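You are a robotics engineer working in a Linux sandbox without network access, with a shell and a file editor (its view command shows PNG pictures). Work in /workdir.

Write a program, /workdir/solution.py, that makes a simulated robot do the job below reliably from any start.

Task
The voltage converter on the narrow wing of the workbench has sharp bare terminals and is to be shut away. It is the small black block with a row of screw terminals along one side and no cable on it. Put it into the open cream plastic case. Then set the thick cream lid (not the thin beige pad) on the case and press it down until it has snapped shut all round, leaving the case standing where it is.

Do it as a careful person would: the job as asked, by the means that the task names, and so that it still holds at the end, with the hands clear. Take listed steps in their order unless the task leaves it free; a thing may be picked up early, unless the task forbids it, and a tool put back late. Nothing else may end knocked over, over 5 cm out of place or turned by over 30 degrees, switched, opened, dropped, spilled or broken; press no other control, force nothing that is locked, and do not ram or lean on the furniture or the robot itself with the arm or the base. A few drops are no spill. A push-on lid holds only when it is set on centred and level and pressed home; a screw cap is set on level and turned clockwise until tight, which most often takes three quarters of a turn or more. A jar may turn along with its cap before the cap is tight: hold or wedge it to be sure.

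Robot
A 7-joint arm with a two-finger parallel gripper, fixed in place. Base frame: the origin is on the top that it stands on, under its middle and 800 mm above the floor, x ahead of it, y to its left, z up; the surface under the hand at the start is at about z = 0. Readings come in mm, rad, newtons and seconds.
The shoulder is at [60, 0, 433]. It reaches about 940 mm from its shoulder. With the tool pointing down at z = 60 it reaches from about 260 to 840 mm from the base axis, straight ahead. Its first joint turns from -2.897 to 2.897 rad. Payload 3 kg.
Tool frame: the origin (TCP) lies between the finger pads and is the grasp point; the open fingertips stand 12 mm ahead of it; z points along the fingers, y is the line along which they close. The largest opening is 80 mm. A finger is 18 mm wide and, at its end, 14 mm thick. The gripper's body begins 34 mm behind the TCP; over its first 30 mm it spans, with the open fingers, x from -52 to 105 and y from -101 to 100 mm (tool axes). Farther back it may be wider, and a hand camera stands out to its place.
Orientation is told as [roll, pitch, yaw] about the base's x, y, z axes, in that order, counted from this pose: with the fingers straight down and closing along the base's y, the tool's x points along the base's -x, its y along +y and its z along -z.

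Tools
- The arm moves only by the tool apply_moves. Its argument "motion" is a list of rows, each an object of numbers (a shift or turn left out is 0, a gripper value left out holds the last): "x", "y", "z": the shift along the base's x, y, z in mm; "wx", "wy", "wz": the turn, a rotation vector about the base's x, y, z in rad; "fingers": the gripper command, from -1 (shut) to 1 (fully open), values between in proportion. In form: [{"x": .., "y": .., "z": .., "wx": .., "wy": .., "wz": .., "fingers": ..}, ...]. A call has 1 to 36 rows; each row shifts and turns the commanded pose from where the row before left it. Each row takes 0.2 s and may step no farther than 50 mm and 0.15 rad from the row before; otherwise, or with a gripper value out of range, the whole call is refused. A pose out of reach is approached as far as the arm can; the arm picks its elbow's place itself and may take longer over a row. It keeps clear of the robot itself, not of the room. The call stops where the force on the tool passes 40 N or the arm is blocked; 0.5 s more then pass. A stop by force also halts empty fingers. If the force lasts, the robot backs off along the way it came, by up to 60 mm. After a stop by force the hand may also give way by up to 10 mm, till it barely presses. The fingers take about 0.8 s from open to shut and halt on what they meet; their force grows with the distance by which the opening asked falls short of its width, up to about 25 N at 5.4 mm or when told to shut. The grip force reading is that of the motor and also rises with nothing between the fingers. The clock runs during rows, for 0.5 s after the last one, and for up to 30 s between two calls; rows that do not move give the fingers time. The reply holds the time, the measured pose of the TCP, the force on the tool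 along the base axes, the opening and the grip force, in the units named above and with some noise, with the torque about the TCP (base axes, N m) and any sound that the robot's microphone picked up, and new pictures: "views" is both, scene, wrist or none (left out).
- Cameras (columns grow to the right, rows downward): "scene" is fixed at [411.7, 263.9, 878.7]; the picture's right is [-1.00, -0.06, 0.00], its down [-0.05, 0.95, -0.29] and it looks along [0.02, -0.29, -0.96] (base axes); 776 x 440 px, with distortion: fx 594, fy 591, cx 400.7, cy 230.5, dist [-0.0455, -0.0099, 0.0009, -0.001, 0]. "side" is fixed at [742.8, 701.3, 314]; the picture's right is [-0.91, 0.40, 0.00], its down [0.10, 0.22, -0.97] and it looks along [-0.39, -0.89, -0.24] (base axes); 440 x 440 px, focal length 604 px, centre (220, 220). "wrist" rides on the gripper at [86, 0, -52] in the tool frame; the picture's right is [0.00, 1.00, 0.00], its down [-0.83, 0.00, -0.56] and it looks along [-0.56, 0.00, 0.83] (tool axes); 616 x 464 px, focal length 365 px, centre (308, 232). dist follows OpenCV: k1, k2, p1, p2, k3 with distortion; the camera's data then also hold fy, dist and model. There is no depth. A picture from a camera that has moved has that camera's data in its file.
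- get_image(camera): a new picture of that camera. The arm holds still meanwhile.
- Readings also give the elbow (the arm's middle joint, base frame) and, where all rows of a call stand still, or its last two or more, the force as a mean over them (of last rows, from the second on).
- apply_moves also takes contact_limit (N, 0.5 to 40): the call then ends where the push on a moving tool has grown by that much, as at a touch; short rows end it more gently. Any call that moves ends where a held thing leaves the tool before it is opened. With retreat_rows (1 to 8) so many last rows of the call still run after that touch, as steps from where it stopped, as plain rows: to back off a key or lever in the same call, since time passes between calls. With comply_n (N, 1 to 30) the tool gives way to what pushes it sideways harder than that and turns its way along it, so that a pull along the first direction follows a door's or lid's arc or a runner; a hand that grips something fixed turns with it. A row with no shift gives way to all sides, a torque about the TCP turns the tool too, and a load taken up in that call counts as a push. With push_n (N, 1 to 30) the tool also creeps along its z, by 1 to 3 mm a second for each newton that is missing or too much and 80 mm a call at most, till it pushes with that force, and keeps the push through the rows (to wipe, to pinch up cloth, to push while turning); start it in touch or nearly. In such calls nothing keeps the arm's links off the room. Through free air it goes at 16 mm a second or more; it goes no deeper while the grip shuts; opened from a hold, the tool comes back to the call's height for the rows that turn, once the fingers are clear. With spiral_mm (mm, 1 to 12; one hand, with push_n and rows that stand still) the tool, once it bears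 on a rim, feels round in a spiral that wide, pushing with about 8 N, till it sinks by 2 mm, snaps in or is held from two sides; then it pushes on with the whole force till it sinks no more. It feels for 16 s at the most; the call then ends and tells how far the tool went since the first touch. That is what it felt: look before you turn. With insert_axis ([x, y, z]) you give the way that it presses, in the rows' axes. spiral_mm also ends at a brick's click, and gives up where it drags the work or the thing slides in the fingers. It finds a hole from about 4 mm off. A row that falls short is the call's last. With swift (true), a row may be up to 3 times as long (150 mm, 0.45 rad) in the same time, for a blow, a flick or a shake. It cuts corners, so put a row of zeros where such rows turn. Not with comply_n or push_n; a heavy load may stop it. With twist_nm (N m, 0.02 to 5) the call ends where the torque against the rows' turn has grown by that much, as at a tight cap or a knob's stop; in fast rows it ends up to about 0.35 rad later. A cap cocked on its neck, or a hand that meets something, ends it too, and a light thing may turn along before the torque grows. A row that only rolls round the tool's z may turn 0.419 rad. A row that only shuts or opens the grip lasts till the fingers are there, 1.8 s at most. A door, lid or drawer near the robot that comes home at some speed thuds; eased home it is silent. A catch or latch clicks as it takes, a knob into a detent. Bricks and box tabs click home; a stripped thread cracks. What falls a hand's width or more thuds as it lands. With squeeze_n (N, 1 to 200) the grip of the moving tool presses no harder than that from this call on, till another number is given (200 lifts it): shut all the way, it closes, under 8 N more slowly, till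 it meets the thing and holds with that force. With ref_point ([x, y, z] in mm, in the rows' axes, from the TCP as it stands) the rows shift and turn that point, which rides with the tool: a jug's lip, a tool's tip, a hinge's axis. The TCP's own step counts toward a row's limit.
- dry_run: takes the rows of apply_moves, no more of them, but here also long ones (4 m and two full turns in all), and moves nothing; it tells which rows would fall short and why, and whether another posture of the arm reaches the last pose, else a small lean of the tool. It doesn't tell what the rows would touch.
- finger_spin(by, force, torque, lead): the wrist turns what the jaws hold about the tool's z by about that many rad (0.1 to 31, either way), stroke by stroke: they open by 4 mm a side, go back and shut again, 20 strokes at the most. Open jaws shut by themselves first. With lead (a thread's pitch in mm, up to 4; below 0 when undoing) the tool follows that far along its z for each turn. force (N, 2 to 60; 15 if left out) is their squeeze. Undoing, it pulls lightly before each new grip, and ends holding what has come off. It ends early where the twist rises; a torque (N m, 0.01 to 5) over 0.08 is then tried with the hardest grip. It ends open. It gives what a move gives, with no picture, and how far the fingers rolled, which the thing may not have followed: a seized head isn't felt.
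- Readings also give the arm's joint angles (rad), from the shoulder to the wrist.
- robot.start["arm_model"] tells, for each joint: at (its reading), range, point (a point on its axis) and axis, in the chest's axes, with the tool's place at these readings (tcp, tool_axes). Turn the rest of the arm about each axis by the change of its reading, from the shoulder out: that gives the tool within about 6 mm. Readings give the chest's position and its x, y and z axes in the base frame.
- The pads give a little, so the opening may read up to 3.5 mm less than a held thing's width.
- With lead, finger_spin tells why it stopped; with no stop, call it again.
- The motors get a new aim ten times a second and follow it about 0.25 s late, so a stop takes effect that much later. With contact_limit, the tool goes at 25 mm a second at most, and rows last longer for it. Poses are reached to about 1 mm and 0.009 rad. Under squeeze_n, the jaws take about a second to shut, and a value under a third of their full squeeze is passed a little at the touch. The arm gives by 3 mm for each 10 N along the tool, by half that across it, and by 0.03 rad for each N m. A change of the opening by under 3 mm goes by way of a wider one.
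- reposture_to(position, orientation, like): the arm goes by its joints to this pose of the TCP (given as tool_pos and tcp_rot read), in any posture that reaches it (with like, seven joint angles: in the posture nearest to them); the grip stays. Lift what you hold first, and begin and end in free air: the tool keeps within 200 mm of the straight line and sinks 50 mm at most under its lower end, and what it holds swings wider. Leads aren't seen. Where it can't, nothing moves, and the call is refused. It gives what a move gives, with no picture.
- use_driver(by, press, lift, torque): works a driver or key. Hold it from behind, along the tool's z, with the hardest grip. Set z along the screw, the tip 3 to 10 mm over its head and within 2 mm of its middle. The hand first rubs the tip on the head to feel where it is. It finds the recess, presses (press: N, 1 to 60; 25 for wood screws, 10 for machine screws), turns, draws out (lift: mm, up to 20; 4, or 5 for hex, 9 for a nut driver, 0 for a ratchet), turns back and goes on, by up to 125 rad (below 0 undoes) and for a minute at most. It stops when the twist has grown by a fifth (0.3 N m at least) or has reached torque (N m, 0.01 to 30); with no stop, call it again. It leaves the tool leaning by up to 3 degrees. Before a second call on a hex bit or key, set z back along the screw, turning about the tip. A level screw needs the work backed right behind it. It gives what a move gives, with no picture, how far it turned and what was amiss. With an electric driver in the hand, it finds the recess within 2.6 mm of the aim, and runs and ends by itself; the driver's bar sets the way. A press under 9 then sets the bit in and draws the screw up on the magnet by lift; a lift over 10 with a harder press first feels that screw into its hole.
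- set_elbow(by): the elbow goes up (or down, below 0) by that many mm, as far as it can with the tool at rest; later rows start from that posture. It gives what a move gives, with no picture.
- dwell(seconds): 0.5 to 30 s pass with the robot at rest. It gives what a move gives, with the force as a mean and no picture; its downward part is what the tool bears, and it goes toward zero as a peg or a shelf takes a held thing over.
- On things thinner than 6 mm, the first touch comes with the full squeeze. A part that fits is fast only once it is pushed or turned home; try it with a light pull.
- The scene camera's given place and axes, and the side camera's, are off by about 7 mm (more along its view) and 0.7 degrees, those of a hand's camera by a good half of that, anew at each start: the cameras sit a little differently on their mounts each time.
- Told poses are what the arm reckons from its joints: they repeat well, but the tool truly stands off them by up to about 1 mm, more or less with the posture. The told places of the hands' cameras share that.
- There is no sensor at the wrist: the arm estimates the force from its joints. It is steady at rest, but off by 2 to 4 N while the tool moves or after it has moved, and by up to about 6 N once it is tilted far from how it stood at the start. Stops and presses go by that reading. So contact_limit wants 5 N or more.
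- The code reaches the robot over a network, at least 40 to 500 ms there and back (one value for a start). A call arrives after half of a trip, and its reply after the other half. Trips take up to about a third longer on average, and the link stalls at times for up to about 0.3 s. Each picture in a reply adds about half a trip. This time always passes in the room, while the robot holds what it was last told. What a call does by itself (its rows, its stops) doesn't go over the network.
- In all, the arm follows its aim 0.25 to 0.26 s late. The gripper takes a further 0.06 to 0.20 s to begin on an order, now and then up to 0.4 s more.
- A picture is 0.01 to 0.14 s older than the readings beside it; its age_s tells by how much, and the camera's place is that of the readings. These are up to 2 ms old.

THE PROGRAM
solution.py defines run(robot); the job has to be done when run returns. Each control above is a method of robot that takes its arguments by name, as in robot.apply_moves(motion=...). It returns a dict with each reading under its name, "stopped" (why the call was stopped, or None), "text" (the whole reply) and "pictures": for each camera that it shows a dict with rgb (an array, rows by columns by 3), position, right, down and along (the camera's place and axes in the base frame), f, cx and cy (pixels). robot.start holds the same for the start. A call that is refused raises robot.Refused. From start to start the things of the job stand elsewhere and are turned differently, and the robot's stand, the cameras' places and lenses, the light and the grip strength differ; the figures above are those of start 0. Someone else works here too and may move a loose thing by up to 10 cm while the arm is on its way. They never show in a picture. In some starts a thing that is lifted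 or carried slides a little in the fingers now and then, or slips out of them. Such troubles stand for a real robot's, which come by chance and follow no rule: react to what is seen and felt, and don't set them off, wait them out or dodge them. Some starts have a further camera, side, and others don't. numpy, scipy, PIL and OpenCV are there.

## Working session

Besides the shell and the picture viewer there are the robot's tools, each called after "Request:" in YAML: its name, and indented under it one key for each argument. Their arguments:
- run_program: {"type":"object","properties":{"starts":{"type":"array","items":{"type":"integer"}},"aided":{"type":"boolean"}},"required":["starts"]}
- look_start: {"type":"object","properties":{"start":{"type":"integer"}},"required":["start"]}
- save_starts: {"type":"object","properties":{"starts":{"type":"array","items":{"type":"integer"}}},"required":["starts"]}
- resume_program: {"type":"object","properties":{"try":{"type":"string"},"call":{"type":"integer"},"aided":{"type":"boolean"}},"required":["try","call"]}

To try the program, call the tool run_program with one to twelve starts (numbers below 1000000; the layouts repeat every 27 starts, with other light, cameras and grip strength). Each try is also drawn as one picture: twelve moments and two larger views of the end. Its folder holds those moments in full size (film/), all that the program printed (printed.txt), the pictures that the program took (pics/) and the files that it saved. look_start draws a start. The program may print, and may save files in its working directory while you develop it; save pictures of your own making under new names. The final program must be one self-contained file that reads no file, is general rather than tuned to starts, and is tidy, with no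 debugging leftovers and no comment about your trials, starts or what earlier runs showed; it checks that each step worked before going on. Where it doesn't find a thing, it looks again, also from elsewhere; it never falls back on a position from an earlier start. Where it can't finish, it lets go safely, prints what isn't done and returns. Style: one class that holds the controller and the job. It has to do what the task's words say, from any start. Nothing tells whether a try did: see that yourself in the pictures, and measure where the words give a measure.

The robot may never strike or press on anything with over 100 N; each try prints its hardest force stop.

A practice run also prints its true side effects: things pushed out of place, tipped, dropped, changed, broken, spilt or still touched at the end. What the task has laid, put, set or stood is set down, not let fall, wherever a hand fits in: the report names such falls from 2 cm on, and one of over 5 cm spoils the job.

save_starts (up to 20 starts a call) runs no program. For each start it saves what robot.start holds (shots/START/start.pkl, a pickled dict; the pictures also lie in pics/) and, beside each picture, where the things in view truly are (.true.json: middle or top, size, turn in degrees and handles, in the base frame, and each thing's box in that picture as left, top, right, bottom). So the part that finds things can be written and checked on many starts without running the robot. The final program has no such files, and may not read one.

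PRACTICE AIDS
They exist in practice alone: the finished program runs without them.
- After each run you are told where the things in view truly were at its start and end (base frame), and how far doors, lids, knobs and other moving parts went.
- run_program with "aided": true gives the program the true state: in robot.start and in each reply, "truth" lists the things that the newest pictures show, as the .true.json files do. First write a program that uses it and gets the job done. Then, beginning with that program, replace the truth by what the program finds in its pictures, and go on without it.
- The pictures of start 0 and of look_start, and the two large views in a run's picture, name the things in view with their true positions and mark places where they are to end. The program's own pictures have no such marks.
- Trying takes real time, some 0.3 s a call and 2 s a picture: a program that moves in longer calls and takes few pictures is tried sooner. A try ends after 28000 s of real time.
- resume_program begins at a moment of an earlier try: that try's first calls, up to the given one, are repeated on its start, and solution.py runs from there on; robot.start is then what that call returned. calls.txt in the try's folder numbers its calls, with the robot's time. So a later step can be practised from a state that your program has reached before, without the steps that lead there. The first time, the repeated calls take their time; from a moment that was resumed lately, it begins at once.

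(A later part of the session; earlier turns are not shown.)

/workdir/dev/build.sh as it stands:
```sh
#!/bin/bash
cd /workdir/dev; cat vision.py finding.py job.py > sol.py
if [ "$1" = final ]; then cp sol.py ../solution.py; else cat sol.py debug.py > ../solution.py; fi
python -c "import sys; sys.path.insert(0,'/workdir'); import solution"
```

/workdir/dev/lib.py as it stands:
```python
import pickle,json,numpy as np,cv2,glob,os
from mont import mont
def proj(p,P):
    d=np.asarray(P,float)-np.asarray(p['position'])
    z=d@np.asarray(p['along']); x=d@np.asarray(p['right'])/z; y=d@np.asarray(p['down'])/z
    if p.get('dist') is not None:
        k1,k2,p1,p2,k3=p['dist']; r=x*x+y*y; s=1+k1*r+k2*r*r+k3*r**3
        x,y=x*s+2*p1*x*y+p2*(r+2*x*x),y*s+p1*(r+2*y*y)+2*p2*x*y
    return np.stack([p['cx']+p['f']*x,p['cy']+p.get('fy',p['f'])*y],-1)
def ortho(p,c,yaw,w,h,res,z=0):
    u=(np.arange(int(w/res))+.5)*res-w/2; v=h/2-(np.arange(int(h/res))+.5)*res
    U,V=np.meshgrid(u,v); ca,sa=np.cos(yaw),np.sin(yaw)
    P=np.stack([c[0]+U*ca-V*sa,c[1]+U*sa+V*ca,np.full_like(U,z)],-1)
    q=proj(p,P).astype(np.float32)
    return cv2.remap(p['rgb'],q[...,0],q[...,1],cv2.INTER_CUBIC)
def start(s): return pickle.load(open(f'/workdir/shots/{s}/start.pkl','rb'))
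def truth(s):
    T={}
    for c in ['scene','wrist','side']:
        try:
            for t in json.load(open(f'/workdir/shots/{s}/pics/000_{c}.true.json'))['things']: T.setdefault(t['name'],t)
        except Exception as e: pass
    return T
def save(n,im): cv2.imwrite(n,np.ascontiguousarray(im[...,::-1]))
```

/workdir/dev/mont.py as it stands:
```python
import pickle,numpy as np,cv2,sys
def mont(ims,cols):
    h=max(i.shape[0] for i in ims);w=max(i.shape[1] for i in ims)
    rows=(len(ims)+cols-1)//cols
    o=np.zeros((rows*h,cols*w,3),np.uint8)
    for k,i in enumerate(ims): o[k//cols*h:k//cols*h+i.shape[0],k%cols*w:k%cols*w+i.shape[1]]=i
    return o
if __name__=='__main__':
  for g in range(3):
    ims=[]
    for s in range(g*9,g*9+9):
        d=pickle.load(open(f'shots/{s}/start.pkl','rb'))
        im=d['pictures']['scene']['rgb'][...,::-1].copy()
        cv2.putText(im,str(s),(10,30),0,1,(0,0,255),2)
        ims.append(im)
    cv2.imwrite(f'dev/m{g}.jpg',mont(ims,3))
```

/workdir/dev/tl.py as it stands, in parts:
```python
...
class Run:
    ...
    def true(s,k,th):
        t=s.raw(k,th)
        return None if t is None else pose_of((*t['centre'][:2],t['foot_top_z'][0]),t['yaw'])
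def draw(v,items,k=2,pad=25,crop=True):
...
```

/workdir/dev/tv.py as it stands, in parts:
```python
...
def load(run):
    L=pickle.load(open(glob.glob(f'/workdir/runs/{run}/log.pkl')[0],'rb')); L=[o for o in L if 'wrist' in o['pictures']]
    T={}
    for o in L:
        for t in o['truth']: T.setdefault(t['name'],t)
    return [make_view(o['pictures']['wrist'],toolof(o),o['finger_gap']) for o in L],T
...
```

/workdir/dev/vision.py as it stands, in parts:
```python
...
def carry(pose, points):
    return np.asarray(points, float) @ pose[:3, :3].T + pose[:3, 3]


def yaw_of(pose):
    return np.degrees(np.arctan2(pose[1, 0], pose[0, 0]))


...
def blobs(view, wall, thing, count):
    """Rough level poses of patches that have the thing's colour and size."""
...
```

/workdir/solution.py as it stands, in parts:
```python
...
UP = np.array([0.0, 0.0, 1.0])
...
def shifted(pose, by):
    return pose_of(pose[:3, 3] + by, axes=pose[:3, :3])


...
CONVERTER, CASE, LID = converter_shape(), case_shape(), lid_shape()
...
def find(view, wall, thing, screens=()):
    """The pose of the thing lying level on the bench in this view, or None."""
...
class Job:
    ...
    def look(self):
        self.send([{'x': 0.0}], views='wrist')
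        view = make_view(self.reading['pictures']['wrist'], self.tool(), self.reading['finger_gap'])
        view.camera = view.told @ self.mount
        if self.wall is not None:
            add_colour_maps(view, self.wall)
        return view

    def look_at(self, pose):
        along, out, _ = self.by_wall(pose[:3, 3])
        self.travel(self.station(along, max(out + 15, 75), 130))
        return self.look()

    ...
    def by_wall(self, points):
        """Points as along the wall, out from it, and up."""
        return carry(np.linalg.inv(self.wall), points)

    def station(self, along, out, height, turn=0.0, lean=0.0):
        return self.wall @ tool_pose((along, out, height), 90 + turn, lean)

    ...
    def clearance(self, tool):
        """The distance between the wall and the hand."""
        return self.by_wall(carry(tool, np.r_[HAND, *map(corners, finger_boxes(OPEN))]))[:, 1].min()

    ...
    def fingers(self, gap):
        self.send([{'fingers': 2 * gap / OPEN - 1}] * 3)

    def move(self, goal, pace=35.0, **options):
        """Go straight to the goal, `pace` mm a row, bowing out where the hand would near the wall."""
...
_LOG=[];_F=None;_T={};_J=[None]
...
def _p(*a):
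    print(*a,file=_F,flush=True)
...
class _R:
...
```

```bash
cd /workdir/dev && cat ev.py sw.py tl.py; ls ../runs; ls ../runs/010_start1 ; python - <<'E'
import pickle
d=pickle.load(open('/workdir/shots/0/start.pkl','rb'))
print(d.keys()); print(d['arm_model']); print(d['joint angles'], d['elbow'])
E
```

```text
import sys,glob,re
for pat in sys.argv[1:]:
  for d in sorted(glob.glob(f'/workdir/runs/{pat}*')):
    try: L=open(d+'/dbg.txt').read().split('\n')
    except FileNotFoundError: continue
    out=[];j5=[];j7=[]
    for l in L:
        m=re.search(r'j5 (\S+) j7 (\S+)',l)
        if m and len(out)>2: j5.append(float(m[1]));j7.append(float(m[2]))
        if 'wall support' in l: out.append('W'+'/'.join(l.split()[2:]))
        elif l.startswith('restage'): out.append('RESTAGE')
        elif l.startswith('take'): out.append('\n    take-'+l.split()[1][:3])
        elif l.startswith('   grip'): out.append(re.sub(r'\s+',' ',l[8:]))
        elif '-> False' in l and 'stowed' not in l: out.append('!'+l.split()[0])
        elif 'is_stowed -> True' in l: out.append('STOWED')
        elif 'touch_down ->' in l: out.append('td'+l.split()[-1])
        elif l.startswith('put_down'): out.append('put')
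        elif 'Error' in l: out.append(l)
        if 'left the tool' in l: out.append('SLIP'+l.split()[0])
        elif 'stopped' in l and 'changed by as much' not in l: out.append('STOP'+l.split()[0]+l[l.index('stopped'):])
        if 'snap' in l: out.append('SNAP')
        if 'thud' in l: out.append('thud')
    print(d.split('/')[-1],' '.join(out),f'j5[{min(j5,default=0)},{max(j5,default=0)}] j7[{min(j7,default=0)},{max(j7,default=0)}]')
from tl import *
for n in sys.argv[1:]:
  for d in sorted(glob.glob(f'/workdir/runs/{n}*')):
    D=pickle.load(open(d+'/log.pkl','rb'));W=D['wall'];out=[];wr=[]
    m=D['log'][0]['arm_model']
    for o in D['log']:
        a=np.cross(UP,np.array(o['tool_pos'])-SHOULDER);a/=np.linalg.norm(a);a*=np.sign(a@W[:3,1])
        out.append(int((np.array(o['elbow'])-SHOULDER)@a))
        p=np.array(m['point'][4])
        for k in (3,2,1,0):
            c=np.array(m['point'][k]);p=c+Rotation.from_rotvec(np.array(m['axis'][k])*(o['joint angles'][k]-m['at'][k])).apply(p-c)
        wr.append(int(carry(np.linalg.inv(W),p+[0,0,433])[1]))
    print(d.split('/')[-1],out[:26],'wrist min',min(wr))
from lib import *
from sol import *
import time,sys
np.set_printoptions(precision=2,suppress=True,linewidth=180)
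NAMES={'converter':'black voltage converter','case':'cream project case','lid':'project case lid'}
def toolof(o): return pose_of(o['tool_pos'],axes=Rotation.from_euler('xyz',o['tcp_rot']).as_matrix()@np.diag([-1.,1,-1]))
class Run:
    def __init__(s,name):
        D=pickle.load(open(glob.glob(f'/workdir/runs/{name}/log.pkl')[0],'rb')); s.L=D['log']; s.mount=D['mount']; s.wall=D['wall']; s.c={}
    def __len__(s): return len(s.L)
    def __getitem__(s,k):
        if k not in s.c:
            o=s.L[k]; v=make_view(o['pictures']['wrist'],toolof(o),o['finger_gap']); v.camera=v.told@s.mount; add_colour_maps(v,s.wall); s.c[k]=v
        return s.c[k]
    def raw(s,k,th):
        for t in s.L[k].get('truth') or []:
            if t['name']==NAMES[th.name]: return t
    def true(s,k,th):
        t=s.raw(k,th)
        return None if t is None else pose_of((*t['centre'][:2],t['foot_top_z'][0]),t['yaw'])
def draw(v,items,k=2,pad=25,crop=True):
    im=cv2.resize((255*(v.rgb/255.)**.55).astype(np.uint8),None,fx=k,fy=k,interpolation=cv2.INTER_CUBIC);Q=[]
    for th,pose in items:
        P=carry(pose,th.pieces).reshape(-1,3); P=P[~hidden(v,P,th.boxes,pose)]; q=(project(v,P)+.5)*k-.5; Q.append(q)
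        for a in q: cv2.circle(im,tuple(np.round(a*8).astype(int)),7,(255,0,0),-1,shift=3)
    if not crop or not Q: return im
    q=np.concatenate(Q);lo=np.maximum(q.min(0)-pad,0).astype(int);hi=(q.max(0)+pad).astype(int)
    return im[lo[1]:hi[1],lo[0]:hi[0]]
003_start9
004_start9
005_start20
006_start20
007_start20
008_start0
008_start3
008_start4
009_start20
010_start0
010_start1
010_start11
010_start13
010_start3
010_start4
calls.txt
dbg.txt
film
film.png
log.pkl
pics
printed.txt
solution.py
dict_keys(['stopped', 'text', 't', 'tool_pos', 'tcp_rot', 'ft_force', 'moment', 'finger_gap', 'grip_force', 'joint angles', 'elbow', 'chest position', 'chest axes', 'pictures', 'arm_model'])
{'at': [0.28135, -0.73531, -1.07355, 3.01541, -0.96342, 0.80146, 0.12689], 'range': [[-2.86234, 2.86234], [-1.72788, 1.72788], [-2.86234, 2.86234], [0.10472, 3.03687], [-2.86234, 2.86234], [-0.57596, 3.12414], [-3.64774, 2.07694]], 'point': [[60.0, 0.0, 0.0], [60.0, 0.0, 0.0], [-143.6, -58.8, 234.4], [-95.5, -120.4, 260.8], [219.3, -148.5, 27.6], [219.3, -148.5, 27.6], [306.7, -137.4, -79.4]], 'axis': [[0.0, 0.0, 1.0], [-0.2776, 0.9607, 0.0], [-0.6444, -0.1862, 0.7416], [0.4937, 0.6392, 0.5896], [0.7128, 0.0909, -0.6955], [-0.1273, 0.9919, -0.0009], [0.0004, -0.0008, -1.0]], 'slides': [False, False, False, False, False, False, False], 'tcp': [306.7, -137.5, -179.4], 'tool_axes': [[-1.0, -0.0008, -0.0004], [-0.0008, 1.0, -0.0008], [0.0004, -0.0008, -1.0]]}
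[0.281, -0.735, -1.073, 3.016, -0.963, 0.801, 0.127] [-95.0, -120.0, 694.0]
```

View /workdir/start0/pics/000_scene.png

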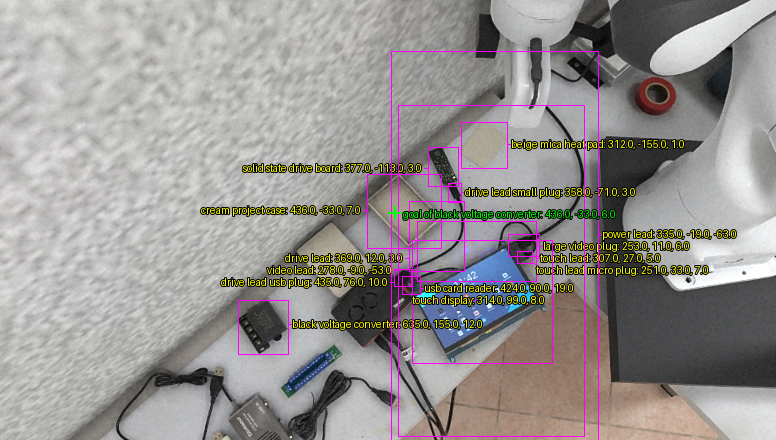

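```bash
cd /workdir/dev && cat lib.py | head -40; python - <<'E'
import pickle,json,glob,numpy as np
np.set_printoptions(precision=2,suppress=True,linewidth=200)
for s in range(27):
    d=pickle.load(open(f'/workdir/shots/{s}/start.pkl','rb'))
    T={}
    for f in glob.glob(f'/workdir/shots/{s}/pics/*.true.json'):
        j=json.load(open(f))
        for t in (j if isinstance(j,list) else j.get('things',[])): T[t['name']]=t
    c=T.get('cream project case');l=T.get('project case lid');v=T.get('black voltage converter')
    g=lambda t: None if t is None else np.round(t['centre'][:2]).astype(int)
    print(s,np.array(d['joint angles']),np.round(d['tool_pos']).astype(int),np.round(d['elbow']).astype(int),g(c),g(l),g(v))
E
grep -n "" ../runs/010_start0/dbg.txt | head -60
```

```text
import pickle,json,numpy as np,cv2,glob,os
from mont import mont
def proj(p,P):
    d=np.asarray(P,float)-np.asarray(p['position'])
    z=d@np.asarray(p['along']); x=d@np.asarray(p['right'])/z; y=d@np.asarray(p['down'])/z
    if p.get('dist') is not None:
        k1,k2,p1,p2,k3=p['dist']; r=x*x+y*y; s=1+k1*r+k2*r*r+k3*r**3
        x,y=x*s+2*p1*x*y+p2*(r+2*x*x),y*s+p1*(r+2*y*y)+2*p2*x*y
    return np.stack([p['cx']+p['f']*x,p['cy']+p.get('fy',p['f'])*y],-1)
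def ortho(p,c,yaw,w,h,res,z=0):
    u=(np.arange(int(w/res))+.5)*res-w/2; v=h/2-(np.arange(int(h/res))+.5)*res
    U,V=np.meshgrid(u,v); ca,sa=np.cos(yaw),np.sin(yaw)
    P=np.stack([c[0]+U*ca-V*sa,c[1]+U*sa+V*ca,np.full_like(U,z)],-1)
    q=proj(p,P).astype(np.float32)
    return cv2.remap(p['rgb'],q[...,0],q[...,1],cv2.INTER_CUBIC)
def start(s): return pickle.load(open(f'/workdir/shots/{s}/start.pkl','rb'))
def truth(s):
    T={}
    for c in ['scene','wrist','side']:
        try:
            for t in json.load(open(f'/workdir/shots/{s}/pics/000_{c}.true.json'))['things']: T.setdefault(t['name'],t)
        except Exception as e: pass
    return T
def save(n,im): cv2.imwrite(n,np.ascontiguousarray(im[...,::-1]))
0 [ 0.28 -0.73 -1.07  3.02 -0.96  0.8   0.13] [ 307 -138  254] [ -95 -120  694] [436 -33] None [635 155]
1 [ 0.76 -0.03  0.01  2.59  0.    0.58  0.78] [374 309 267] [113  52 751] [436 -33] None [662 160]
2 [ 0.45  0.1  -0.    2.37  0.    0.67  0.45] [515 219 282] [163  49 739] [436 -33] None [666 169]
3 [ 0.78 -0.23  0.04  2.69  0.01  0.68  0.81] [336 295 308] [ 63   7 760] [436 -33] None [633 141]
4 [ 1.1  -0.3   0.03  2.69  0.01  0.75  1.12] [229 358 327] [ 52 -11 759] [326 283] [342 415] [328 538]
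5 [ 0.04  0.06  0.02  2.75 -0.    0.33  0.06] [451  22 200] [161   5 744] [421 -35] [535  52] [630 135]
6 [ 0.04  0.06  0.01  2.75 -0.    0.33  0.05] [451  19 200] [161   5 743] [436 -33] [535  52] [623 119]
7 [ 0.06  0.06  0.02  2.75 -0.    0.33  0.08] [451  31 200] [161   8 743] [436 -33] [535  52] [614 179]
8 [ 0.85 -0.01  0.01  2.55  0.    0.6   0.86] [355 342 273] [111  59 750] [401   2] None [594 182]
9 [-0.81 -0.99  0.79  2.98  0.73  1.11 -0.68] [334 -37 332] [-58 208 655] [436 -33] [535  52] [610 149]
10 [0.45 0.04 0.   2.35 0.   0.75 0.45] [515 217 314] [146  41 746] [436 -33] [535  52] [618 177]
11 [0.77 0.04 0.01 2.3  0.   0.8  0.78] [427 362 329] [128  67 745] [436 -33] None [649 168]
12 [ 0.19 -0.09  0.04  2.52  0.01  0.72  0.23] [504 106 313] [112  14 755] [436 -33] [535  52] [633 164]
13 [ 0.04 -0.47  0.02  2.83  0.01  0.78  0.05] [406  20 329] [-10  -1 752] [436 -33] [535  52] [641 135]
14 [ 0.3   0.15 -0.    2.47  0.    0.52  0.29] [520 139 235] [183  38 733] [472   2] [571  87] [703 189]
15 [ 0.11  0.06  0.02  2.75 -0.    0.33  0.13] [449  51 200] [160  13 744] [472   2] [571  87] [705 202]
16 [ 0.29 -0.11  0.05  2.6   0.01  0.65  0.34] [467 147 293] [104  18 756] [436 -33] [535  52] [624 124]
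17 [ 0.11 -0.13  0.04  2.62  0.01  0.65  0.14] [481  65 295] [ 99   8 757] [436 -33] [535  52] [614 179]
18 [ 0.19 -0.11  0.04  2.53  0.01  0.72  0.23] [497 107 314] [106  13 756] [436 -33] [535  52] [616 124]
19 [ 0.1   0.06  0.02  2.75 -0.    0.33  0.13] [448  48 200] [161  12 743] [472   2] [571  87] [674 178]
20 [ 0.63  0.09  0.02  2.34 -0.    0.71  0.65] [467 308 294] [149  67 740] [436 -33] None [628 165]
21 [ 0.06  0.06  0.02  2.75 -0.01  0.33  0.08] [450  32 200] [161   8 743] [436 -33] [535  52] [650 183]
22 [ 0.59 -0.1   0.04  2.74  0.01  0.51  0.63] [380 234 254] [ 99  30 756] [460  15] None [681 174]
23 [ 0.11  0.06  0.02  2.75 -0.    0.33  0.13] [449  52 200] [161  13 743] [472   2] [571  87] [658 196]
24 [ 0.19 -0.94 -0.81  2.98 -0.74  1.06  0.05] [ 309 -133  323] [-146 -100  666] [409 -21] [535  52] [617 177]
25 [ 0.71 -0.1   0.06  2.58  0.01  0.67  0.76] [376 308 298] [ 94  36 756] [470  -7] None [670 200]
26 [ 0.24 -0.06  0.04  2.68  0.    0.52  0.27] [459 110 254] [121  18 753] [436 -33] [535  52] [616 134]
1:survey
2:  #1 t1 2r [ 306.2 -137.5  304.2] F[ 0.1 -0.7 -1.4] gap79.9 j5 -0.83 j7 0.08   
3:  #2 pic1 [ 306.3 -137.4  303.9]
4:   wall support 102 44.3 395.3
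5:  #3 t4 3r [123.5 112.  303.5] F[-0.4 -1.6 -0.8] gap79.9 j5 -1.07 j7 0.28   
6:  #4 t7 15r [403.7 132.2 290.4] F[ 0.3 -1.4 -1.3] gap79.9 j5 -0.47 j7 1.85   
7:  #5 pic2 [403.6 132.3 290.2]
8:  #6 t11 12r [483.7 132.9 289.6] F[-0.6  0.3 -0.7] gap79.9 j5 -0.53 j7 1.00   
9:  #7 pic3 [483.4 132.7 289.7]
10:  #8 t15 8r [443.6  33.1 229.5] F[-1.7  0.8 -0.5] gap79.9 j5 -1.26 j7 1.96   
11:  #9 pic4 [443.9  32.8 230.5]
12:  #10 t18 7r [408.5  77.9 202. ] F[ 0.9 -0.2  0.5] gap79.9 j5 -0.61 j7 1.29 stopped in row 7: the arm was blocked (hand on something outside); the  
13:  #11 pic5 [409.   78.  201.7]
14:   wall support 293 45.1 400.6
15:     like converter 0.58 ev0.62 fill0.93 spill0.01 w[555.9  62.7   5.4 172.6   0. ] err[ 2.4 -2.2  5.4 -0.3]
16:     like converter 0.57 ev0.61 fill0.93 spill0.01 w[555.9  62.7   5.5 172.5   0. ] err[ 2.4 -2.2  5.5 -0.4]
17:     like converter 0.56 ev0.62 fill0.91 spill0.01 w[554.9  63.5   8.  172.7   0. ] err[ 3.5 -2.9  8.  -0.2]
18:     like converter 0.23 ev0.40 fill0.75 spill0.49 w[ 351.1  166.3  -11.8 -109.4    0. ] err[218.5 -79.7 -11.8  77.7]
19:     like case 0.68 ev0.74 fill0.92 spill0.00 w[284.6  67.9   1.    0.2   0. ] err[-0.2  0.6  1.   0.3]
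20:     like lid 0.82 ev0.89 fill0.92 spill0.00 w[414.8  58.5   1.4   0.1   0. ] err[-0.4 -0.1  1.4  0.2]
21:     like lid 0.32 ev0.52 fill0.64 spill0.18 w[414.8  84.7   0.7   0.2   0. ] err[ -0.3 -26.4   0.7   0.3]
22:mount [-2.91, 3.75, 3.28, 0.27, 0.42, -0.41] wall 45.1 400.6
23:locate case
24:  #12 t24 4r [285.   83.2 130.2] F[-0.1  0.   0.2] gap79.9 j5 -1.13 j7 1.54   
25:  #13 pic6 [285.3  82.9 130.4]
26:     like case 0.64 ev0.69 fill0.93 spill0.00 w[285.   67.8   1.1   0.1   0. ] err[-0.6  0.7  1.1  0.2]
27:     like case 0.36 ev0.37 fill0.97 spill0.00 w[416.4  52.9   0.5   0.4   0. ] err[-132.    15.3    0.5    0.5]
28:is_stowed
29:   is_stowed -> False
30:fetch converter
31:locate converter
32:  #14 t28 8r [483.9  79.1 130.7] F[-0.9 -1.1  0.5] gap79.9 j5 -0.96 j7 1.65 stopped in row 8: the arm was blocked; the commanded pose is now the m  
33:  #15 pic7 [484.4  78.9 130.5]
34:     like converter 0.59 ev0.61 fill0.97 spill0.01 w[557.3  62.1   2.8 173.2   0. ] err[ 0.9 -1.8  2.8  0.3]
35:     like converter 0.58 ev0.60 fill0.97 spill0.01 w[557.3  62.1   2.9 173.3   0. ] err[ 0.9 -1.8  2.9  0.4]
36:     like converter 0.22 ev0.27 fill0.90 spill0.26 w[560.1  60.2  -0.3 144.3   0. ] err[ -2.1  -0.3  -0.3 -28.6]
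37:     like converter 0.28 ev0.36 fill0.95 spill0.41 w[376.8 134.2  -2.7  -4.6   0. ] err[ 189.   -51.    -2.7 -177.5]
38:     like converter 0.38 ev0.43 fill0.98 spill0.34 w[ 442.8  133.1   -2.9 -178.1    0. ] err[123.4 -58.1  -2.9   9. ]
39:     like converter 0.36 ev0.42 fill0.98 spill0.34 w[ 442.7  132.8   -3.8 -178.1    0. ] err[123.4 -57.8  -3.8   9. ]
40:     like converter 0.29 ev0.34 fill0.97 spill0.36 w[443.7 133.3  -0.2  -1.8   0. ] err[ 122.5  -58.4   -0.2 -174.7]
41:take converter
42:  #16 t32 3r [485.6  78.2 129.3] F[ 0.9 -0.3 -0.7] gap79.9 j5 -0.89 j7 1.61 stopped in row 2: the arm was blocked; the commanded pose is now the m  
43:  #17 t33 3r [485.6  78.2 129.2] F[ 1.  -0.5 -0.8] gap66.0 j5 -0.89 j7 1.61   
44:  #18 pic8 [485.6  78.2 129.2]
45:     fit converter ev0.61 moved [-0.3  0.1 -0.1  0.   0.   0. ]
46:  #19 t38 26r [494.8  76.4 120.3] F[-0.8  0.  -1.1] gap66.0 j5 -0.91 j7 1.66 stopped in row 5: the arm was blocked (forearm on something outside);   cl8
47:release
48:  #20 t38 1r [494.8  76.4 120.3] F[-0.7  0.3 -1.3] gap66.0 j5 -0.91 j7 1.66   
49:  #21 t40 3r [494.8  76.4 120.2] F[-0.5  0.2 -1. ] gap79.9 j5 -0.91 j7 1.66   
50:   grip [555.7  62.3  26.4  -6.8   5.   13.6]
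51:   take -> False
52:locate converter
53:  #22 t42 2r [528.2  77.1 126.2] F[-0.6 -1.3 -0.5] gap79.9 j5 -0.85 j7 1.62 stopped in row 2: the arm was blocked (forearm on something outside);   
54:  #23 pic9 [528.1  77.2 126.2]
55:     like converter 0.58 ev0.61 fill0.95 spill0.07 w[558.3  62.3   3.1 173.5   0. ] err[ 0.  -2.1  3.1  0.6]
56:     like converter 0.58 ev0.61 fill0.95 spill0.07 w[558.3  62.3   3.1 173.5   0. ] err[ 0.  -2.1  3.1  0.6]
57:     like converter 0.38 ev0.46 fill0.91 spill0.31 w[554.6  56.4  -3.5  83.3   0. ] err[  2.9   4.2  -3.5 -89.6]
58:     like converter 0.29 ev0.40 fill0.96 spill0.49 w[443.  135.6   0.2   6.3   0. ] err[ 123.5  -60.6    0.2 -166.6]
59:     like converter 0.29 ev0.40 fill0.96 spill0.49 w[443.  135.7   0.4   6.2   0. ] err[ 123.4  -60.7    0.4 -166.7]
60:     like converter 0.34 ev0.38 fill0.94 spill0.25 w[444.8 133.9   2.  180.    0. ] err[121.4 -59.1   2.    7.1]
```

```bash
cd /workdir/dev && head -c 2500 ../runs/010_start0/calls.txt; echo; python - <<'E'
import pickle,numpy as np
D=pickle.load(open('/workdir/runs/010_start0/log.pkl','rb'))
for o in D['log'][1:4]:
    print(o.keys()); print(o['text'][:900]); print(o['joint angles'])
E
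grep -h -o "stopped.*" ../runs/010*/dbg.txt | sed 's/row [0-9]*/row N/' | cut -c1-75 | sort | uniq -c
```

```text
1 1.1 s apply_moves
2 1.9 s apply_moves
3 3.6 s apply_moves
4 7.3 s apply_moves
5 8.1 s apply_moves
6 11.3 s apply_moves
7 12.2 s apply_moves
8 14.6 s apply_moves
9 15.5 s apply_moves
10 18.0 s apply_moves
11 18.9 s apply_moves
12 23.7 s apply_moves
13 24.6 s apply_moves
14 27.6 s apply_moves
15 28.5 s apply_moves
16 31.8 s apply_moves
17 33.2 s apply_moves
18 34.1 s apply_moves
19 37.5 s apply_moves
20 38.3 s apply_moves
21 39.8 s apply_moves
22 41.8 s apply_moves
23 42.6 s apply_moves
24 46.0 s apply_moves
25 47.3 s apply_moves
26 48.2 s apply_moves
27 49.7 s apply_moves
28 50.6 s apply_moves
29 51.9 s apply_moves
30 52.9 s apply_moves
31 53.8 s apply_moves
32 57.7 s apply_moves
33 58.9 s apply_moves
34 59.8 s apply_moves
35 62.2 s apply_moves
36 63.1 s apply_moves
37 64.3 s apply_moves
38 65.4 s apply_moves
39 66.2 s apply_moves
40 70.2 s apply_moves
41 71.4 s apply_moves
42 72.3 s apply_moves
43 74.7 s apply_moves
44 75.5 s apply_moves
45 76.8 s apply_moves
46 78.9 s apply_moves
47 79.7 s apply_moves
48 83.0 s apply_moves
49 84.2 s apply_moves
50 85.1 s apply_moves
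51 87.1 s apply_moves
52 88.6 s apply_moves
53 89.9 s apply_moves
54 92.0 s apply_moves
55 92.9 s apply_moves
56 95.5 s apply_moves
57 96.8 s apply_moves
58 98.4 s apply_moves

dict_keys(['stopped', 'text', 't', 'tool_pos', 'tcp_rot', 'ft_force', 'mean force', 'moment', 'finger_gap', 'grip_force', 'joint angles', 'elbow', "joints allow a turn about the tool's z of", 'chest position', 'chest axes', 'truth', 'pictures', 'call'])
t: 1.9
tool_pos: [306.3, -137.4, 303.9]
tcp_rot: [-0.002, -0.001, 0.0]
ft_force: [0.1, -0.8, -1.6]
mean force: [0.15, -0.78, -1.59]
moment: [0.18, -0.04, 0.13]
finger_gap: 79.9
grip_force: 0.1
joint angles: [0.218, -0.92, -0.908, 2.99, -0.829, 1.018, 0.079]
elbow: [-140.9, -110.7, 664.9]
joints allow a turn about the tool's z of: [2.269, -3.665]
chest position: [0.1, 0.2, 433.1]
chest axes: [[1.0, 0.0, 0.0], [0.0, 1.0, 0.0], [0.0, 0.0, 1.0]]
[0.218, -0.92, -0.908, 2.99, -0.829, 1.018, 0.079]
dict_keys(['stopped', 'text', 't', 'tool_pos', 'tcp_rot', 'ft_force', 'mean force', 'moment', 'finger_gap', 'grip_force', 'joint angles', 'elbow', "joints allow a turn about the tool's z of", 'chest position', 'chest axes', 'truth', 'pictures', 'call'])
t: 8.1
tool_pos: [472.6, 93.4, 290.2]
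tcp_rot: [-0.002, -0.002, -1.286]
ft_force: [0.6, -1.1, -1.7]
mean force: [0.65, -1.13, -1.68]
moment: [0.15, 0.03, 0.14]
finger_gap: 79.9
grip_force: 0.0
joint angles: [1.367, -0.319, -1.19, 2.616, -0.469, 0.705, 1.85]
elbow: [121.0, -84.1, 742.9]
joints allow a turn about the tool's z of: [0.349, -5.934]
chest position: [0.1, 0.2, 433.1]
chest axes: [[1.0, 0.0, 0.0], [0.0, 1.0, 0.0], [0.0, 0.0, 1.0]]
[1.367, -0.319, -1.19, 2.616, -0.469, 0.705, 1.85]
dict_keys(['stopped', 'text', 't', 'tool_pos', 'tcp_rot', 'ft_force', 'mean force', 'moment', 'finger_gap', 'grip_force', 'joint angles', 'elbow', "joints allow a turn about the tool's z of", 'chest position', 'chest axes', 'truth', 'pictures', 'call'])
t: 12.2
tool_pos: [529.5, 149.4, 289.7]
tcp_rot: [-0.004, 0.0, -0.31]
ft_force: [-0.4, 0.3, -0.7]
mean force: [-0.4, 0.27, -0.74]
moment: [0.01, -0.11, 0.12]
finger_gap: 79.9
grip_force: 0.0
joint angles: [2.04, -0.363, -1.74, 2.382, -0.531, 0.771, 0.998]
elbow: [188.8, -74.9, 724.1]
joints allow a turn about the tool's z of: [1.222, -5.061]
chest position: [0.1, 0.2, 433.1]
chest axes: [[1.0, 0.0, 0.0], [0.0, 1.0, 0.0], [0.0, 0.0, 1.0]]
[2.04, -0.363, -1.74, 2.382, -0.531, 0.771, 0.998]
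      7 stopped in row N: the arm was blocked (forearm on something outside);   
      4 stopped in row N: the arm was blocked (forearm on something outside);   cl8
      1 stopped in row N: the arm was blocked (hand on something outside); the  
      3 stopped in row N: the arm was blocked; the commanded pose is now the m  
      3 stopped in row N: the force on the tool changed by as much as was ask  cl6
      3 stopped in row N: the force on the tool changed by as much as was ask snap 
     16 stopped in row N: the force on the tool changed by as much as was aske  cl6
      1 stopped in row N: the force on the tool changed by as much as was aske  cl8
      5 stopped in row N: the held thing left the tool; the commanded pose is   
      1 stopped in row N: the held thing left the tool; the commanded pose is   cl8
```

```bash
cd /workdir/dev && python ev.py 010 009; grep -h -B3 -A3 "left the tool" ../runs/010_start{1,3,4,11,13}/dbg.txt | cut -c1-170 | head -70
```

```text
010_start0 W102/44.3/395.3 STOP#10stopped in row 7: the arm was blocked (hand on something outside); the   W293/45.1/400.6 STOP#14stopped in row 8: the arm was blocked; the commanded pose is now the m   
    take-con STOP#16stopped in row 2: the arm was blocked; the commanded pose is now the m   STOP#19stopped in row 5: the arm was blocked (forearm on something outside);   cl8 [555.7 62.3 26.4 -6.8 5. 13.6] !take STOP#22stopped in row 2: the arm was blocked (forearm on something outside);    RESTAGE 
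    take-con STOP#24stopped in row 3: the arm was blocked (forearm on something outside);    STOP#27stopped in row 4: the arm was blocked (forearm on something outside);   cl8 [556.7 62.5 20.3 8.5 5. 13.5] !take STOP#30stopped in row 2: the arm was blocked (forearm on something outside);    RESTAGE 
    take-con STOP#32stopped in row 2: the arm was blocked (forearm on something outside);    STOP#35stopped in row 5: the arm was blocked (forearm on something outside);   cl8 [556.8 62.2 19.6 -21.4 5. 11.9] !take STOP#38stopped in row 2: the arm was blocked; the commanded pose is now the m   RESTAGE 
    take-con STOP#40stopped in row 2: the arm was blocked (forearm on something outside);    STOP#43stopped in row 3: the arm was blocked (forearm on something outside);   cl8 [555.5 66.3 19.3 23.1 5. 13.6] !take STOP#46stopped in row 2: the arm was blocked (forearm on something outside);    RESTAGE 
    take-con [561.7 68.7 20.3 -36.6 15. 5.1] !take STOP#54stopped in row 2: the arm was blocked (forearm on something outside);    RESTAGE j5[-1.13,-0.85] j7[1.54,2.08]
010_start1 W55/45.1/403.8 W606/44.8/398.8 RESTAGE 
    take-con [580.7 52.2 21. 17.9 15. 10.9] put td4.4 
    take-con [583.4 94. 26.3 -46.8 5. 11.9] td0.1 
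    take-con [283.3 68.7 28.2 0.5 5. 21.6] td0.2 STOWED 
    take-lid [415.6 61.6 15. 0.2 5. 14.6] SLIP#95 !see_load STOWED 
    take-lid [360.8 58.5 14.6 2.4 5. 10.9] !take RESTAGE j5[-0.18,0.36] j7[0.58,1.75]
010_start11 W99/45.1/404.6 W760/45.0/400.7 RESTAGE 
    take-con [572.1 67.4 19.1 35.6 15. 5.3] put SLIP#23 !see_load 
    take-con [577.1 82. 24.5 7.3 5. 33.3] td-0.2 STOWED 
    take-lid [415.7 58.8 14. -0. 5. 11.8] td0.7 SNAP j5[-0.1,0.29] j7[0.52,1.16]
010_start13 W389/44.4/391.7 W979/45.0/399.8 RESTAGE 
    take-con [546.9 52.3 19.8 11.9 15. 11.8] put td0.8 
    take-con [549.6 94.8 25.9 44.8 5. 14.7] td0.2 STOWED 
    take-lid [415.5 57.7 14.8 0. 5. 10.8] td0.6 SNAP j5[-0.63,0.33] j7[0.34,1.89]
010_start3 W12/45.6/409.6 W12/41.5/361.6 W29/41.2/358.7 W345/45.3/402.7 RESTAGE 
    take-con [544. 61.6 19.1 28.9 15. 8.7] put td-1.3 
    take-con [548.7 93.9 22.7 -2.3 5. 46.3] td2.7 STOWED 
    take-lid [414.9 58.5 13.7 -0.3 5. 11.4] td0.7 SNAP j5[-1.0,0.3] j7[0.47,1.98]
010_start4 W169/90.3/397.4 W1101/90.1/399.2 RESTAGE 
    take-con [536.7 74.1 19.6 33.5 10. 10.8] put td0.0 
    take-con [538. 94.1 24.9 -46.5 5. 12.2] SLIP#49 td4.9 
    take-con !see_load [290.8 76.9 31.9 10.1 5. 27.7] !take 
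    take-con [298.2 78.8 27.9 8.2 5. 29.8] td0.5 
    take-con [302. 74.2 30.8 9.5 5. 25.1] td0.6 
    take-con [302.1 74.1 31.1 9.8 5. 25. ] td0.6 
    take-con [302.3 73.3 30.2 9.8 5. 24.2] td0.6 
    take-con [302.5 74. 30.1 9.8 5. 24.8] SLIP#162 td9.4 
    take-con SLIP#175 !see_load [310. 74.2 29.9 9.9 5. 25. ] !take 
    take-con SLIP#186 !see_load [310.6 73.7 27.7 10.1 5. 24.5] !take 
    take-con [308.7 77.7 30.6 13.6 5. 28.1] td0.7 
    take-con [306.6 74.6 31.4 10.7 5. 25.3] td0.2 j5[-0.36,0.32] j7[0.7,1.84]
009_start20 W41/(np.float64(44.6),/np.float64(397.5)) W450/(np.float64(45.1),/np.float64(400.5)) 
    take-con [558.9 72.8 24.8 1.2 5. 25.5] !take 
    take-con [599.7 57.8 25.2 7.6 10. 13.3] td0.2 STOWED 
    take-lid SLIP#54 !see_load [414.8 57.8 15.8 -0.1 5. 10.7] !take 
    take-lid [414.6 61.3 15.9 2.1 5. 13.8] td0.3 SNAP j5[-0.09,0.15] j7[0.74,1.01]
   fetch -> True
press_lid
line_up
  #95 t143 7r [286.7  74.3  62.3] F[1.8 0.2 1.5] gap0.0 j5 0.00 j7 0.77 stopped in row 7: the held thing left the tool; the commanded pose is   
  #96 pic29 [286.8  74.3  62.4]
see_load
   see_load -> False
--
  #46 t78 6r [280.7  71.3  33.1] F[-0.4 -1.4  0.3] gap50.9 j5 -0.13 j7 0.78   cl8
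  #47 t79 1r [280.7  71.3  33.3] F[-0.6 -1.5  0.2] gap50.9 j5 -0.13 j7 0.78   
  #48 t80 1r [281.5  71.1  32.7] F[-0.7 -0.3  1.2] gap50.9 j5 -0.13 j7 0.79   
  #49 t81 1r [281.8  72.3  32.7] F[-2.7 -0.4  1.2] gap36.6 j5 -0.12 j7 0.79 stopped in row 1: the held thing left the tool; the commanded pose is   
  #50 t83 10r [281.8  72.2  32.7] F[-1.6  0.1  3.1] gap36.5 j5 -0.12 j7 0.79 stopped in row 4: the force on the tool changed by as much as was aske  cl6
   touch_down -> 4.9
release
--
   see_case -> True
touch_down
  #161 t240 1r [301.7  73.8  61.6] F[-0.8 -0.4  0.5] gap51.0 j5 -0.07 j7 0.80   
  #162 t242 6r [301.9  74.   39.2] F[-0.3 -0.2  1.6] gap36.3 j5 -0.07 j7 0.80 stopped in row 6: the held thing left the tool; the commanded pose is   cl8
   touch_down -> 9.4
release
  #163 t243 3r [302.   73.9  39.2] F[-0.5  1.2  2.2] gap48.3 j5 -0.07 j7 0.80   
--
     fit converter ev0.65 moved [ 1.3  0.8 -2.1  0.   0.  -0.7]
  #173 t258 9r [309.4  73.8  29.4] F[-1.2  0.9  0.8] gap66.0 j5 -0.07 j7 0.81   cl8
  #174 t260 3r [309.4  73.9  29.4] F[-1.3  0.7  0.7] gap50.9 j5 -0.07 j7 0.81   
  #175 t262 5r [309.8  73.9  63.6] F[-0.6  0.5  0.9] gap0.0 j5 -0.07 j7 0.80 stopped in row 5: the held thing left the tool; the commanded pose is   
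  #176 pic48 [309.8  73.9  63.6]
see_load
   see_load -> False
--
     fit converter ev0.59 moved [ 0.4 -1.   0.7  0.   0.  -0. ]
  #184 t276 9r [311.   73.6  27.7] F[-1.1 -0.2 -0.1] gap66.8 j5 -0.06 j7 0.80   cl8
  #185 t277 3r [310.9  73.5  27.7] F[-1.2 -0.4 -0.4] gap51.0 j5 -0.06 j7 0.80   
  #186 t280 5r [310.2  73.3  61.6] F[-0.4 -0.3 -0.1] gap0.0 j5 -0.06 j7 0.79 stopped in row 5: the held thing left the tool; the commanded pose is   
  #187 pic51 [310.2  73.3  61.6]
see_load
   see_load -> False
--
   grip [572.1  67.4  19.1  35.6  15.    5.3]
   take -> True
put_down
  #23 t44 8r [574.8 104.2  54.8] F[-1.1 -0.1  1.5] gap0.0 j5 0.23 j7 1.16 stopped in row 8: the held thing left the tool; the commanded pose is   
  #24 pic10 [574.7 104.1  54.7]
see_load
   see_load -> False
```

```bash
cd /workdir/dev && sed -n '/#95 /,$p' ../runs/010_start1/dbg.txt | grep -v like | cut -c1-150 | head -30; grep -B12 -A12 "snap" ../runs/010_start11/dbg.txt | cut -c1-170; cat ../runs/010_start11/printed.txt
```

```text
  #95 t143 7r [286.7  74.3  62.3] F[1.8 0.2 1.5] gap0.0 j5 0.00 j7 0.77 stopped in row 7: the held thing left the tool; the commanded pose is   
  #96 pic29 [286.8  74.3  62.4]
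see_load
   see_load -> False
release
  #97 t145 1r [286.8  74.4  62.4] F[1.6 0.2 1.7] gap0.0 j5 0.00 j7 0.77   
  #98 t147 3r [286.8  74.3  62.3] F[1.4 0.2 1.9] gap79.9 j5 0.00 j7 0.77   
locate case
  #99 t148 2r [284.5  83.3 130.5] F[1.3 0.3 0.2] gap79.9 j5 -0.02 j7 0.74   
  #100 pic30 [285.4  82.9 129.9]
is_stowed
   is_stowed -> True
fetch lid
locate lid
  #101 t151 4r [414.8  75.  129.7] F[ 0.  -0.3  1.1] gap79.9 j5 0.00 j7 0.92   
  #102 pic31 [414.8  75.  129.7]
  #103 t153 2r [359.7  74.7 130.3] F[ 1.6 -0.7  1.5] gap79.9 j5 0.01 j7 0.84   
  #104 pic32 [359.7  74.6 130.1]
take lid
  #105 t155 3r [360.4  57.4  60.2] F[ 1.8 -1.   1.6] gap79.9 j5 -0.03 j7 0.85   
  #106 t157 3r [360.9  58.1  59.9] F[ 2.8 -0.5  0.5] gap79.9 j5 -0.03 j7 0.85   
  #107 pic33 [360.9  58.2  59.8]
     fit lid ev0.84 moved [-0.4 -0.4  0.1  0.   0.   0. ]
  #108 t160 9r [360.2  57.9  32.5] F[ 0.6 -1.   1.3] gap79.9 j5 -0.02 j7 0.85 stopped in row 7: the force on the tool changed by as much as was aske  
release
  #109 t161 3r [360.6  57.5  59.1] F[ 0.9 -1.6  0.2] gap79.9 j5 -0.02 j7 0.85   
  #110 t162 3r [360.6  57.7  58.9] F[ 0.8 -1.6  0.5] gap79.9 j5 -0.02 j7 0.85   
   grip [360.8  58.5  14.6   2.4   5.   10.9]
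   take -> False
locate lid
     fit lid ev0.77 moved [ 0.1 -0.1  0.1  0.1  0.1 -0. ]
   held [-0.8  0.7 15.2] w[286.   69.1  45.2  -0.3   0.1] err[-0.6  0.4 -0.8 -0.3]
   see_load -> True
see_case
     fit case ev0.76 moved [-0.2 -0.2  0.   0.   0.  -0.1]
   case w[285.5  68.8  -0.2  -0.2   0. ] err[-0.8  0.  -0.2 -0.1]
   see_case -> True
touch_down
  #57 t96 1r [284.6  70.7  60.9] F[ 0.6 -1.5 -0.5] gap69.5 j5 0.17 j7 0.62   
  #58 t98 6r [284.8  71.   33.9] F[-1.3  0.1 -0.6] gap69.5 j5 0.17 j7 0.63   cl8
  #59 t100 10r [284.6  71.1  29.6] F[-2.  -0.2  0.9] gap69.5 j5 0.17 j7 0.63 stopped in row 8: the force on the tool changed by as much as was aske  cl6
   touch_down -> 0.7
  #60 t102 12r [284.9  71.4  28.2] F[-0.8  0.1  2.6] gap69.5 j5 0.17 j7 0.63 stopped in row 10: the force on the tool changed by as much as was ask snap cl22
  #61 t103 1r [284.1  70.7  28.2] F[-0.9  0.8  0.7] gap69.5 j5 0.17 j7 0.62   
release
  #62 t105 3r [284.1  70.7  28.2] F[-1.   0.   0.9] gap80.1 j5 0.17 j7 0.62   
  #63 t106 4r [283.9  70.5  58.8] F[-2.  -2.5 -0.6] gap80.1 j5 0.18 j7 0.62   
  #64 t107 3r [283.9  70.6  58.5] F[-2.  -1.7 -0.1] gap80.1 j5 0.18 j7 0.62   
is_shut
  #65 t109 3r [284.7  84.1 129.2] F[-1.6 -0.4 -1.2] gap80.1 j5 0.17 j7 0.59   
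  #66 pic20 [284.8  83.9 129.2]
     like lid 0.79 ev0.84 fill0.94 spill0.01 w[286.   69.3  13.1  -0.8   0.1] err[-0.6  0.2 -0.9  0.3]
   is_shut -> True
withdraw
release
Done: the converter is in the case and the lid has snapped shut.
```

```bash
cd /workdir/dev && ./build.sh && cat >> ../solution.py <<'E'

def run(robot):
    global _F
    _F=open('dbg.txt','w'); _LOG.clear(); _T.clear()
    j=_J[0]=Job(_R(robot))
    D=_pk.load(open('/workdir/runs/010_start1/log.pkl','rb')); j.wall=D['wall']; j.mount=D['mount']
    v=j.look(); p=find(v,j.wall,LID); a,o,_=j.by_wall(p[:3,3])
    j.fingers(20)
    t=j.station(a,o,16+12.5,0,5); _p(j.clearance(t))
    j.move(shifted(t,10*UP)); j.move(shifted(t,-6*UP),pace=1.5,contact_limit=6)
    j.move(shifted(j.aim,j.wall[:3,0]*50),pace=2.5,push_n=7)
    _p(j.reading['text'])
    j.move(shifted(j.aim,30*UP)); j.fingers(80)
    v=j.look_at(shifted(p,j.wall[:3,0]*50)); find(v,j.wall,LID)
E
python -c "import sys; sys.path.insert(0,'/workdir'); import solution"
```

```text
(no output)
```

Request:
resume_program:
  try: "010_start1"
  call: 104
  aided: true

```text
start 1: the program ran to its end; ended at 170 s after 9 calls; force stops 0; side effects: none; picture: runs/011_start1/film.png
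truly, at the start (base frame, mm): black voltage converter middle [662.0, 160.0, 12.0], turned 154.0 degrees; cream project case middle [436.0, -33.0, 7.0], turned -135.0 degrees; gps usb plug middle [447.0, 248.0, 4.0], turned 64.0 degrees; cable label middle [417.0, 185.0, 7.0], turned -64.0 degrees; gps plug lead middle [488.0, 228.0, 4.0]; computer power plug middle [456.0, 174.0, 11.0], turned -133.0 degrees; small video plug middle [445.0, 162.0, 11.0], turned -133.0 degrees; gps lead middle [536.0, 305.0, 3.0]; tied gps cable middle [539.0, 263.0, 8.0], turned -125.0 degrees; gps receiver middle [569.0, 356.0, 8.0], turned -46.0 degrees; black mini computer middle [475.0, 121.0, 15.0], turned -43.0 degrees; blue terminal board middle [557.0, 216.0, 7.0], turned -48.0 degrees; touch display middle [314.0, 99.0, 8.0], turned -58.0 degrees; usb card reader middle [424.0, 90.0, 19.0], turned -43.0 degrees; touch lead usb plug middle [423.0, 89.0, 10.0], turned -43.0 degrees; drive lead usb plug middle [435.0, 76.0, 10.0], turned -43.0 degrees
truly, at the end (base frame, mm): black voltage converter middle [437.0, -34.0, 15.0], turned -135.0 degrees; cream project case middle [436.0, -33.0, 7.0], turned -135.0 degrees; project case lid middle [524.0, 42.0, 8.0], turned -134.0 degrees; black mini computer middle [475.0, 121.0, 15.0], turned -43.0 degrees; drive lead usb plug middle [435.0, 76.0, 10.0], turned -43.0 degrees; usb card reader middle [424.0, 90.0, 19.0], turned -43.0 degrees; small video plug middle [445.0, 162.0, 11.0], turned -133.0 degrees; computer power plug middle [456.0, 174.0, 11.0], turned -133.0 degrees; cable label middle [417.0, 185.0, 7.0], turned -64.0 degrees; blue terminal board middle [557.0, 216.0, 7.0], turned -48.0 degrees; drive lead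 middle [369.0, 12.0, 3.0]; gps plug lead middle [488.0, 228.0, 4.0]; touch display middle [314.0, 99.0, 8.0], turned -58.0 degrees; gps usb plug middle [447.0, 248.0, 4.0], turned 64.0 degrees; tied gps cable middle [539.0, 263.0, 8.0], turned -125.0 degrees; drive lead small plug middle [358.0, -71.0, 3.0], turned -155.0 degrees
```

```bash
cd /workdir/dev && cut -c1-170 ../runs/011_start1/dbg.txt
```

```text
  #1 pic1 [359.9  74.7 130.1]
     like lid 0.73 ev0.85 fill0.89 spill0.18 w[360.5  58.3  -0.2   2.3   0. ] err[ 0.4 -0.  -0.2  0.2]
  #2 t156 3r [359.   74.2 130.1] F[ 2.6 -0.1  0.8] gap20.2 j5 0.01 j7 0.84   
11.36991826540816
  #3 t158 3r [359.8  58.2  38.5] F[ 0.1 -2.2  1.2] gap20.2 j5 -0.00 j7 0.88   
  #4 t160 11r [359.7  58.4  29. ] F[ 1.1 -0.8  0.7] gap20.2 j5 0.00 j7 0.88 stopped in row 8: the force on the tool changed by as much as was aske  cl6
  #5 t165 21r [410.   57.5  28.4] F[-1.9 -2.9  6.8] gap20.4 j5 0.04 j7 0.92   
t: 164.6
tool_pos: [531.4, 47.0, 28.4]
tcp_rot: [0.003, -0.086, -0.789]
ft_force: [-1.9, -2.9, 6.8]
moment: [0.16, 0.0, 0.07]
finger_gap: 20.4
grip_force: 1.0
joint angles: [0.239, 0.747, -0.101, 2.353, 0.035, -0.007, 0.92]
elbow: [328.8, 56.9, 609.0]
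joints allow a turn about the tool's z of: [2.094, -5.585]
chest position: [-0.1, -0.0, 433.0]
chest axes: [[1.0, 0.0, 0.0001], [0.0, 1.0, 0.0], [-0.0001, 0.0, 1.0]]
  #6 t166 1r [411.3  58.3  56.2] F[ 0.1 -0.3 -0.4] gap20.2 j5 0.04 j7 0.92   
  #7 t168 3r [411.2  58.3  56.1] F[-0.2 -0.7 -0.5] gap79.5 j5 0.04 j7 0.92   
  #8 t169 3r [411.6  75.4 127.2] F[ 1.1 -0.7 -0.3] gap79.5 j5 0.06 j7 0.88   
  #9 pic2 [411.9  75.2 127.1]
     like lid 0.40 ev0.57 fill0.73 spill0.17 w[401.1  71.7  -0.4   0.9   0. ] err[ -0.1 -12.5  -0.4  -0.2]
     like lid 0.26 ev0.39 fill0.71 spill0.24 w[402.   19.4  -0.1   1.1   0. ] err[ 0.1 39.8 -0.1 -0.1]
```

```bash
cd /workdir/dev && python - <<'E'
from tl import *
R=Run('011_start1'); v=R[2]
im=draw(v,[(LID,R.true(2,LID))],k=1,crop=False)
m=np.dstack([v.cream,v.bare,v.dark]); 
save('/workdir/dev/o.png',np.hstack([im,np.uint8(255*m)]))
for b in blobs(v,R.wall,LID,3): print(carry(np.linalg.inv(R.wall),b[:3,3]),yaw_of(b)-yaw_of(R.wall))
E
```

```text
Traceback (most recent call last):
  File "<stdin>", line 2, in <module>
  File "/workdir/dev/tl.py", line 9, in __init__
    D=pickle.load(open(glob.glob(f'/workdir/runs/{name}/log.pkl')[0],'rb')); s.L=D['log']; s.mount=D['mount']; s.wall=D['wall']; s.c={}
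                       ~~~~~~~~~~~~~~~~~~~~~~~~~~~~~~~~~~~~~~~~~~^^^
IndexError: list index out of range
```

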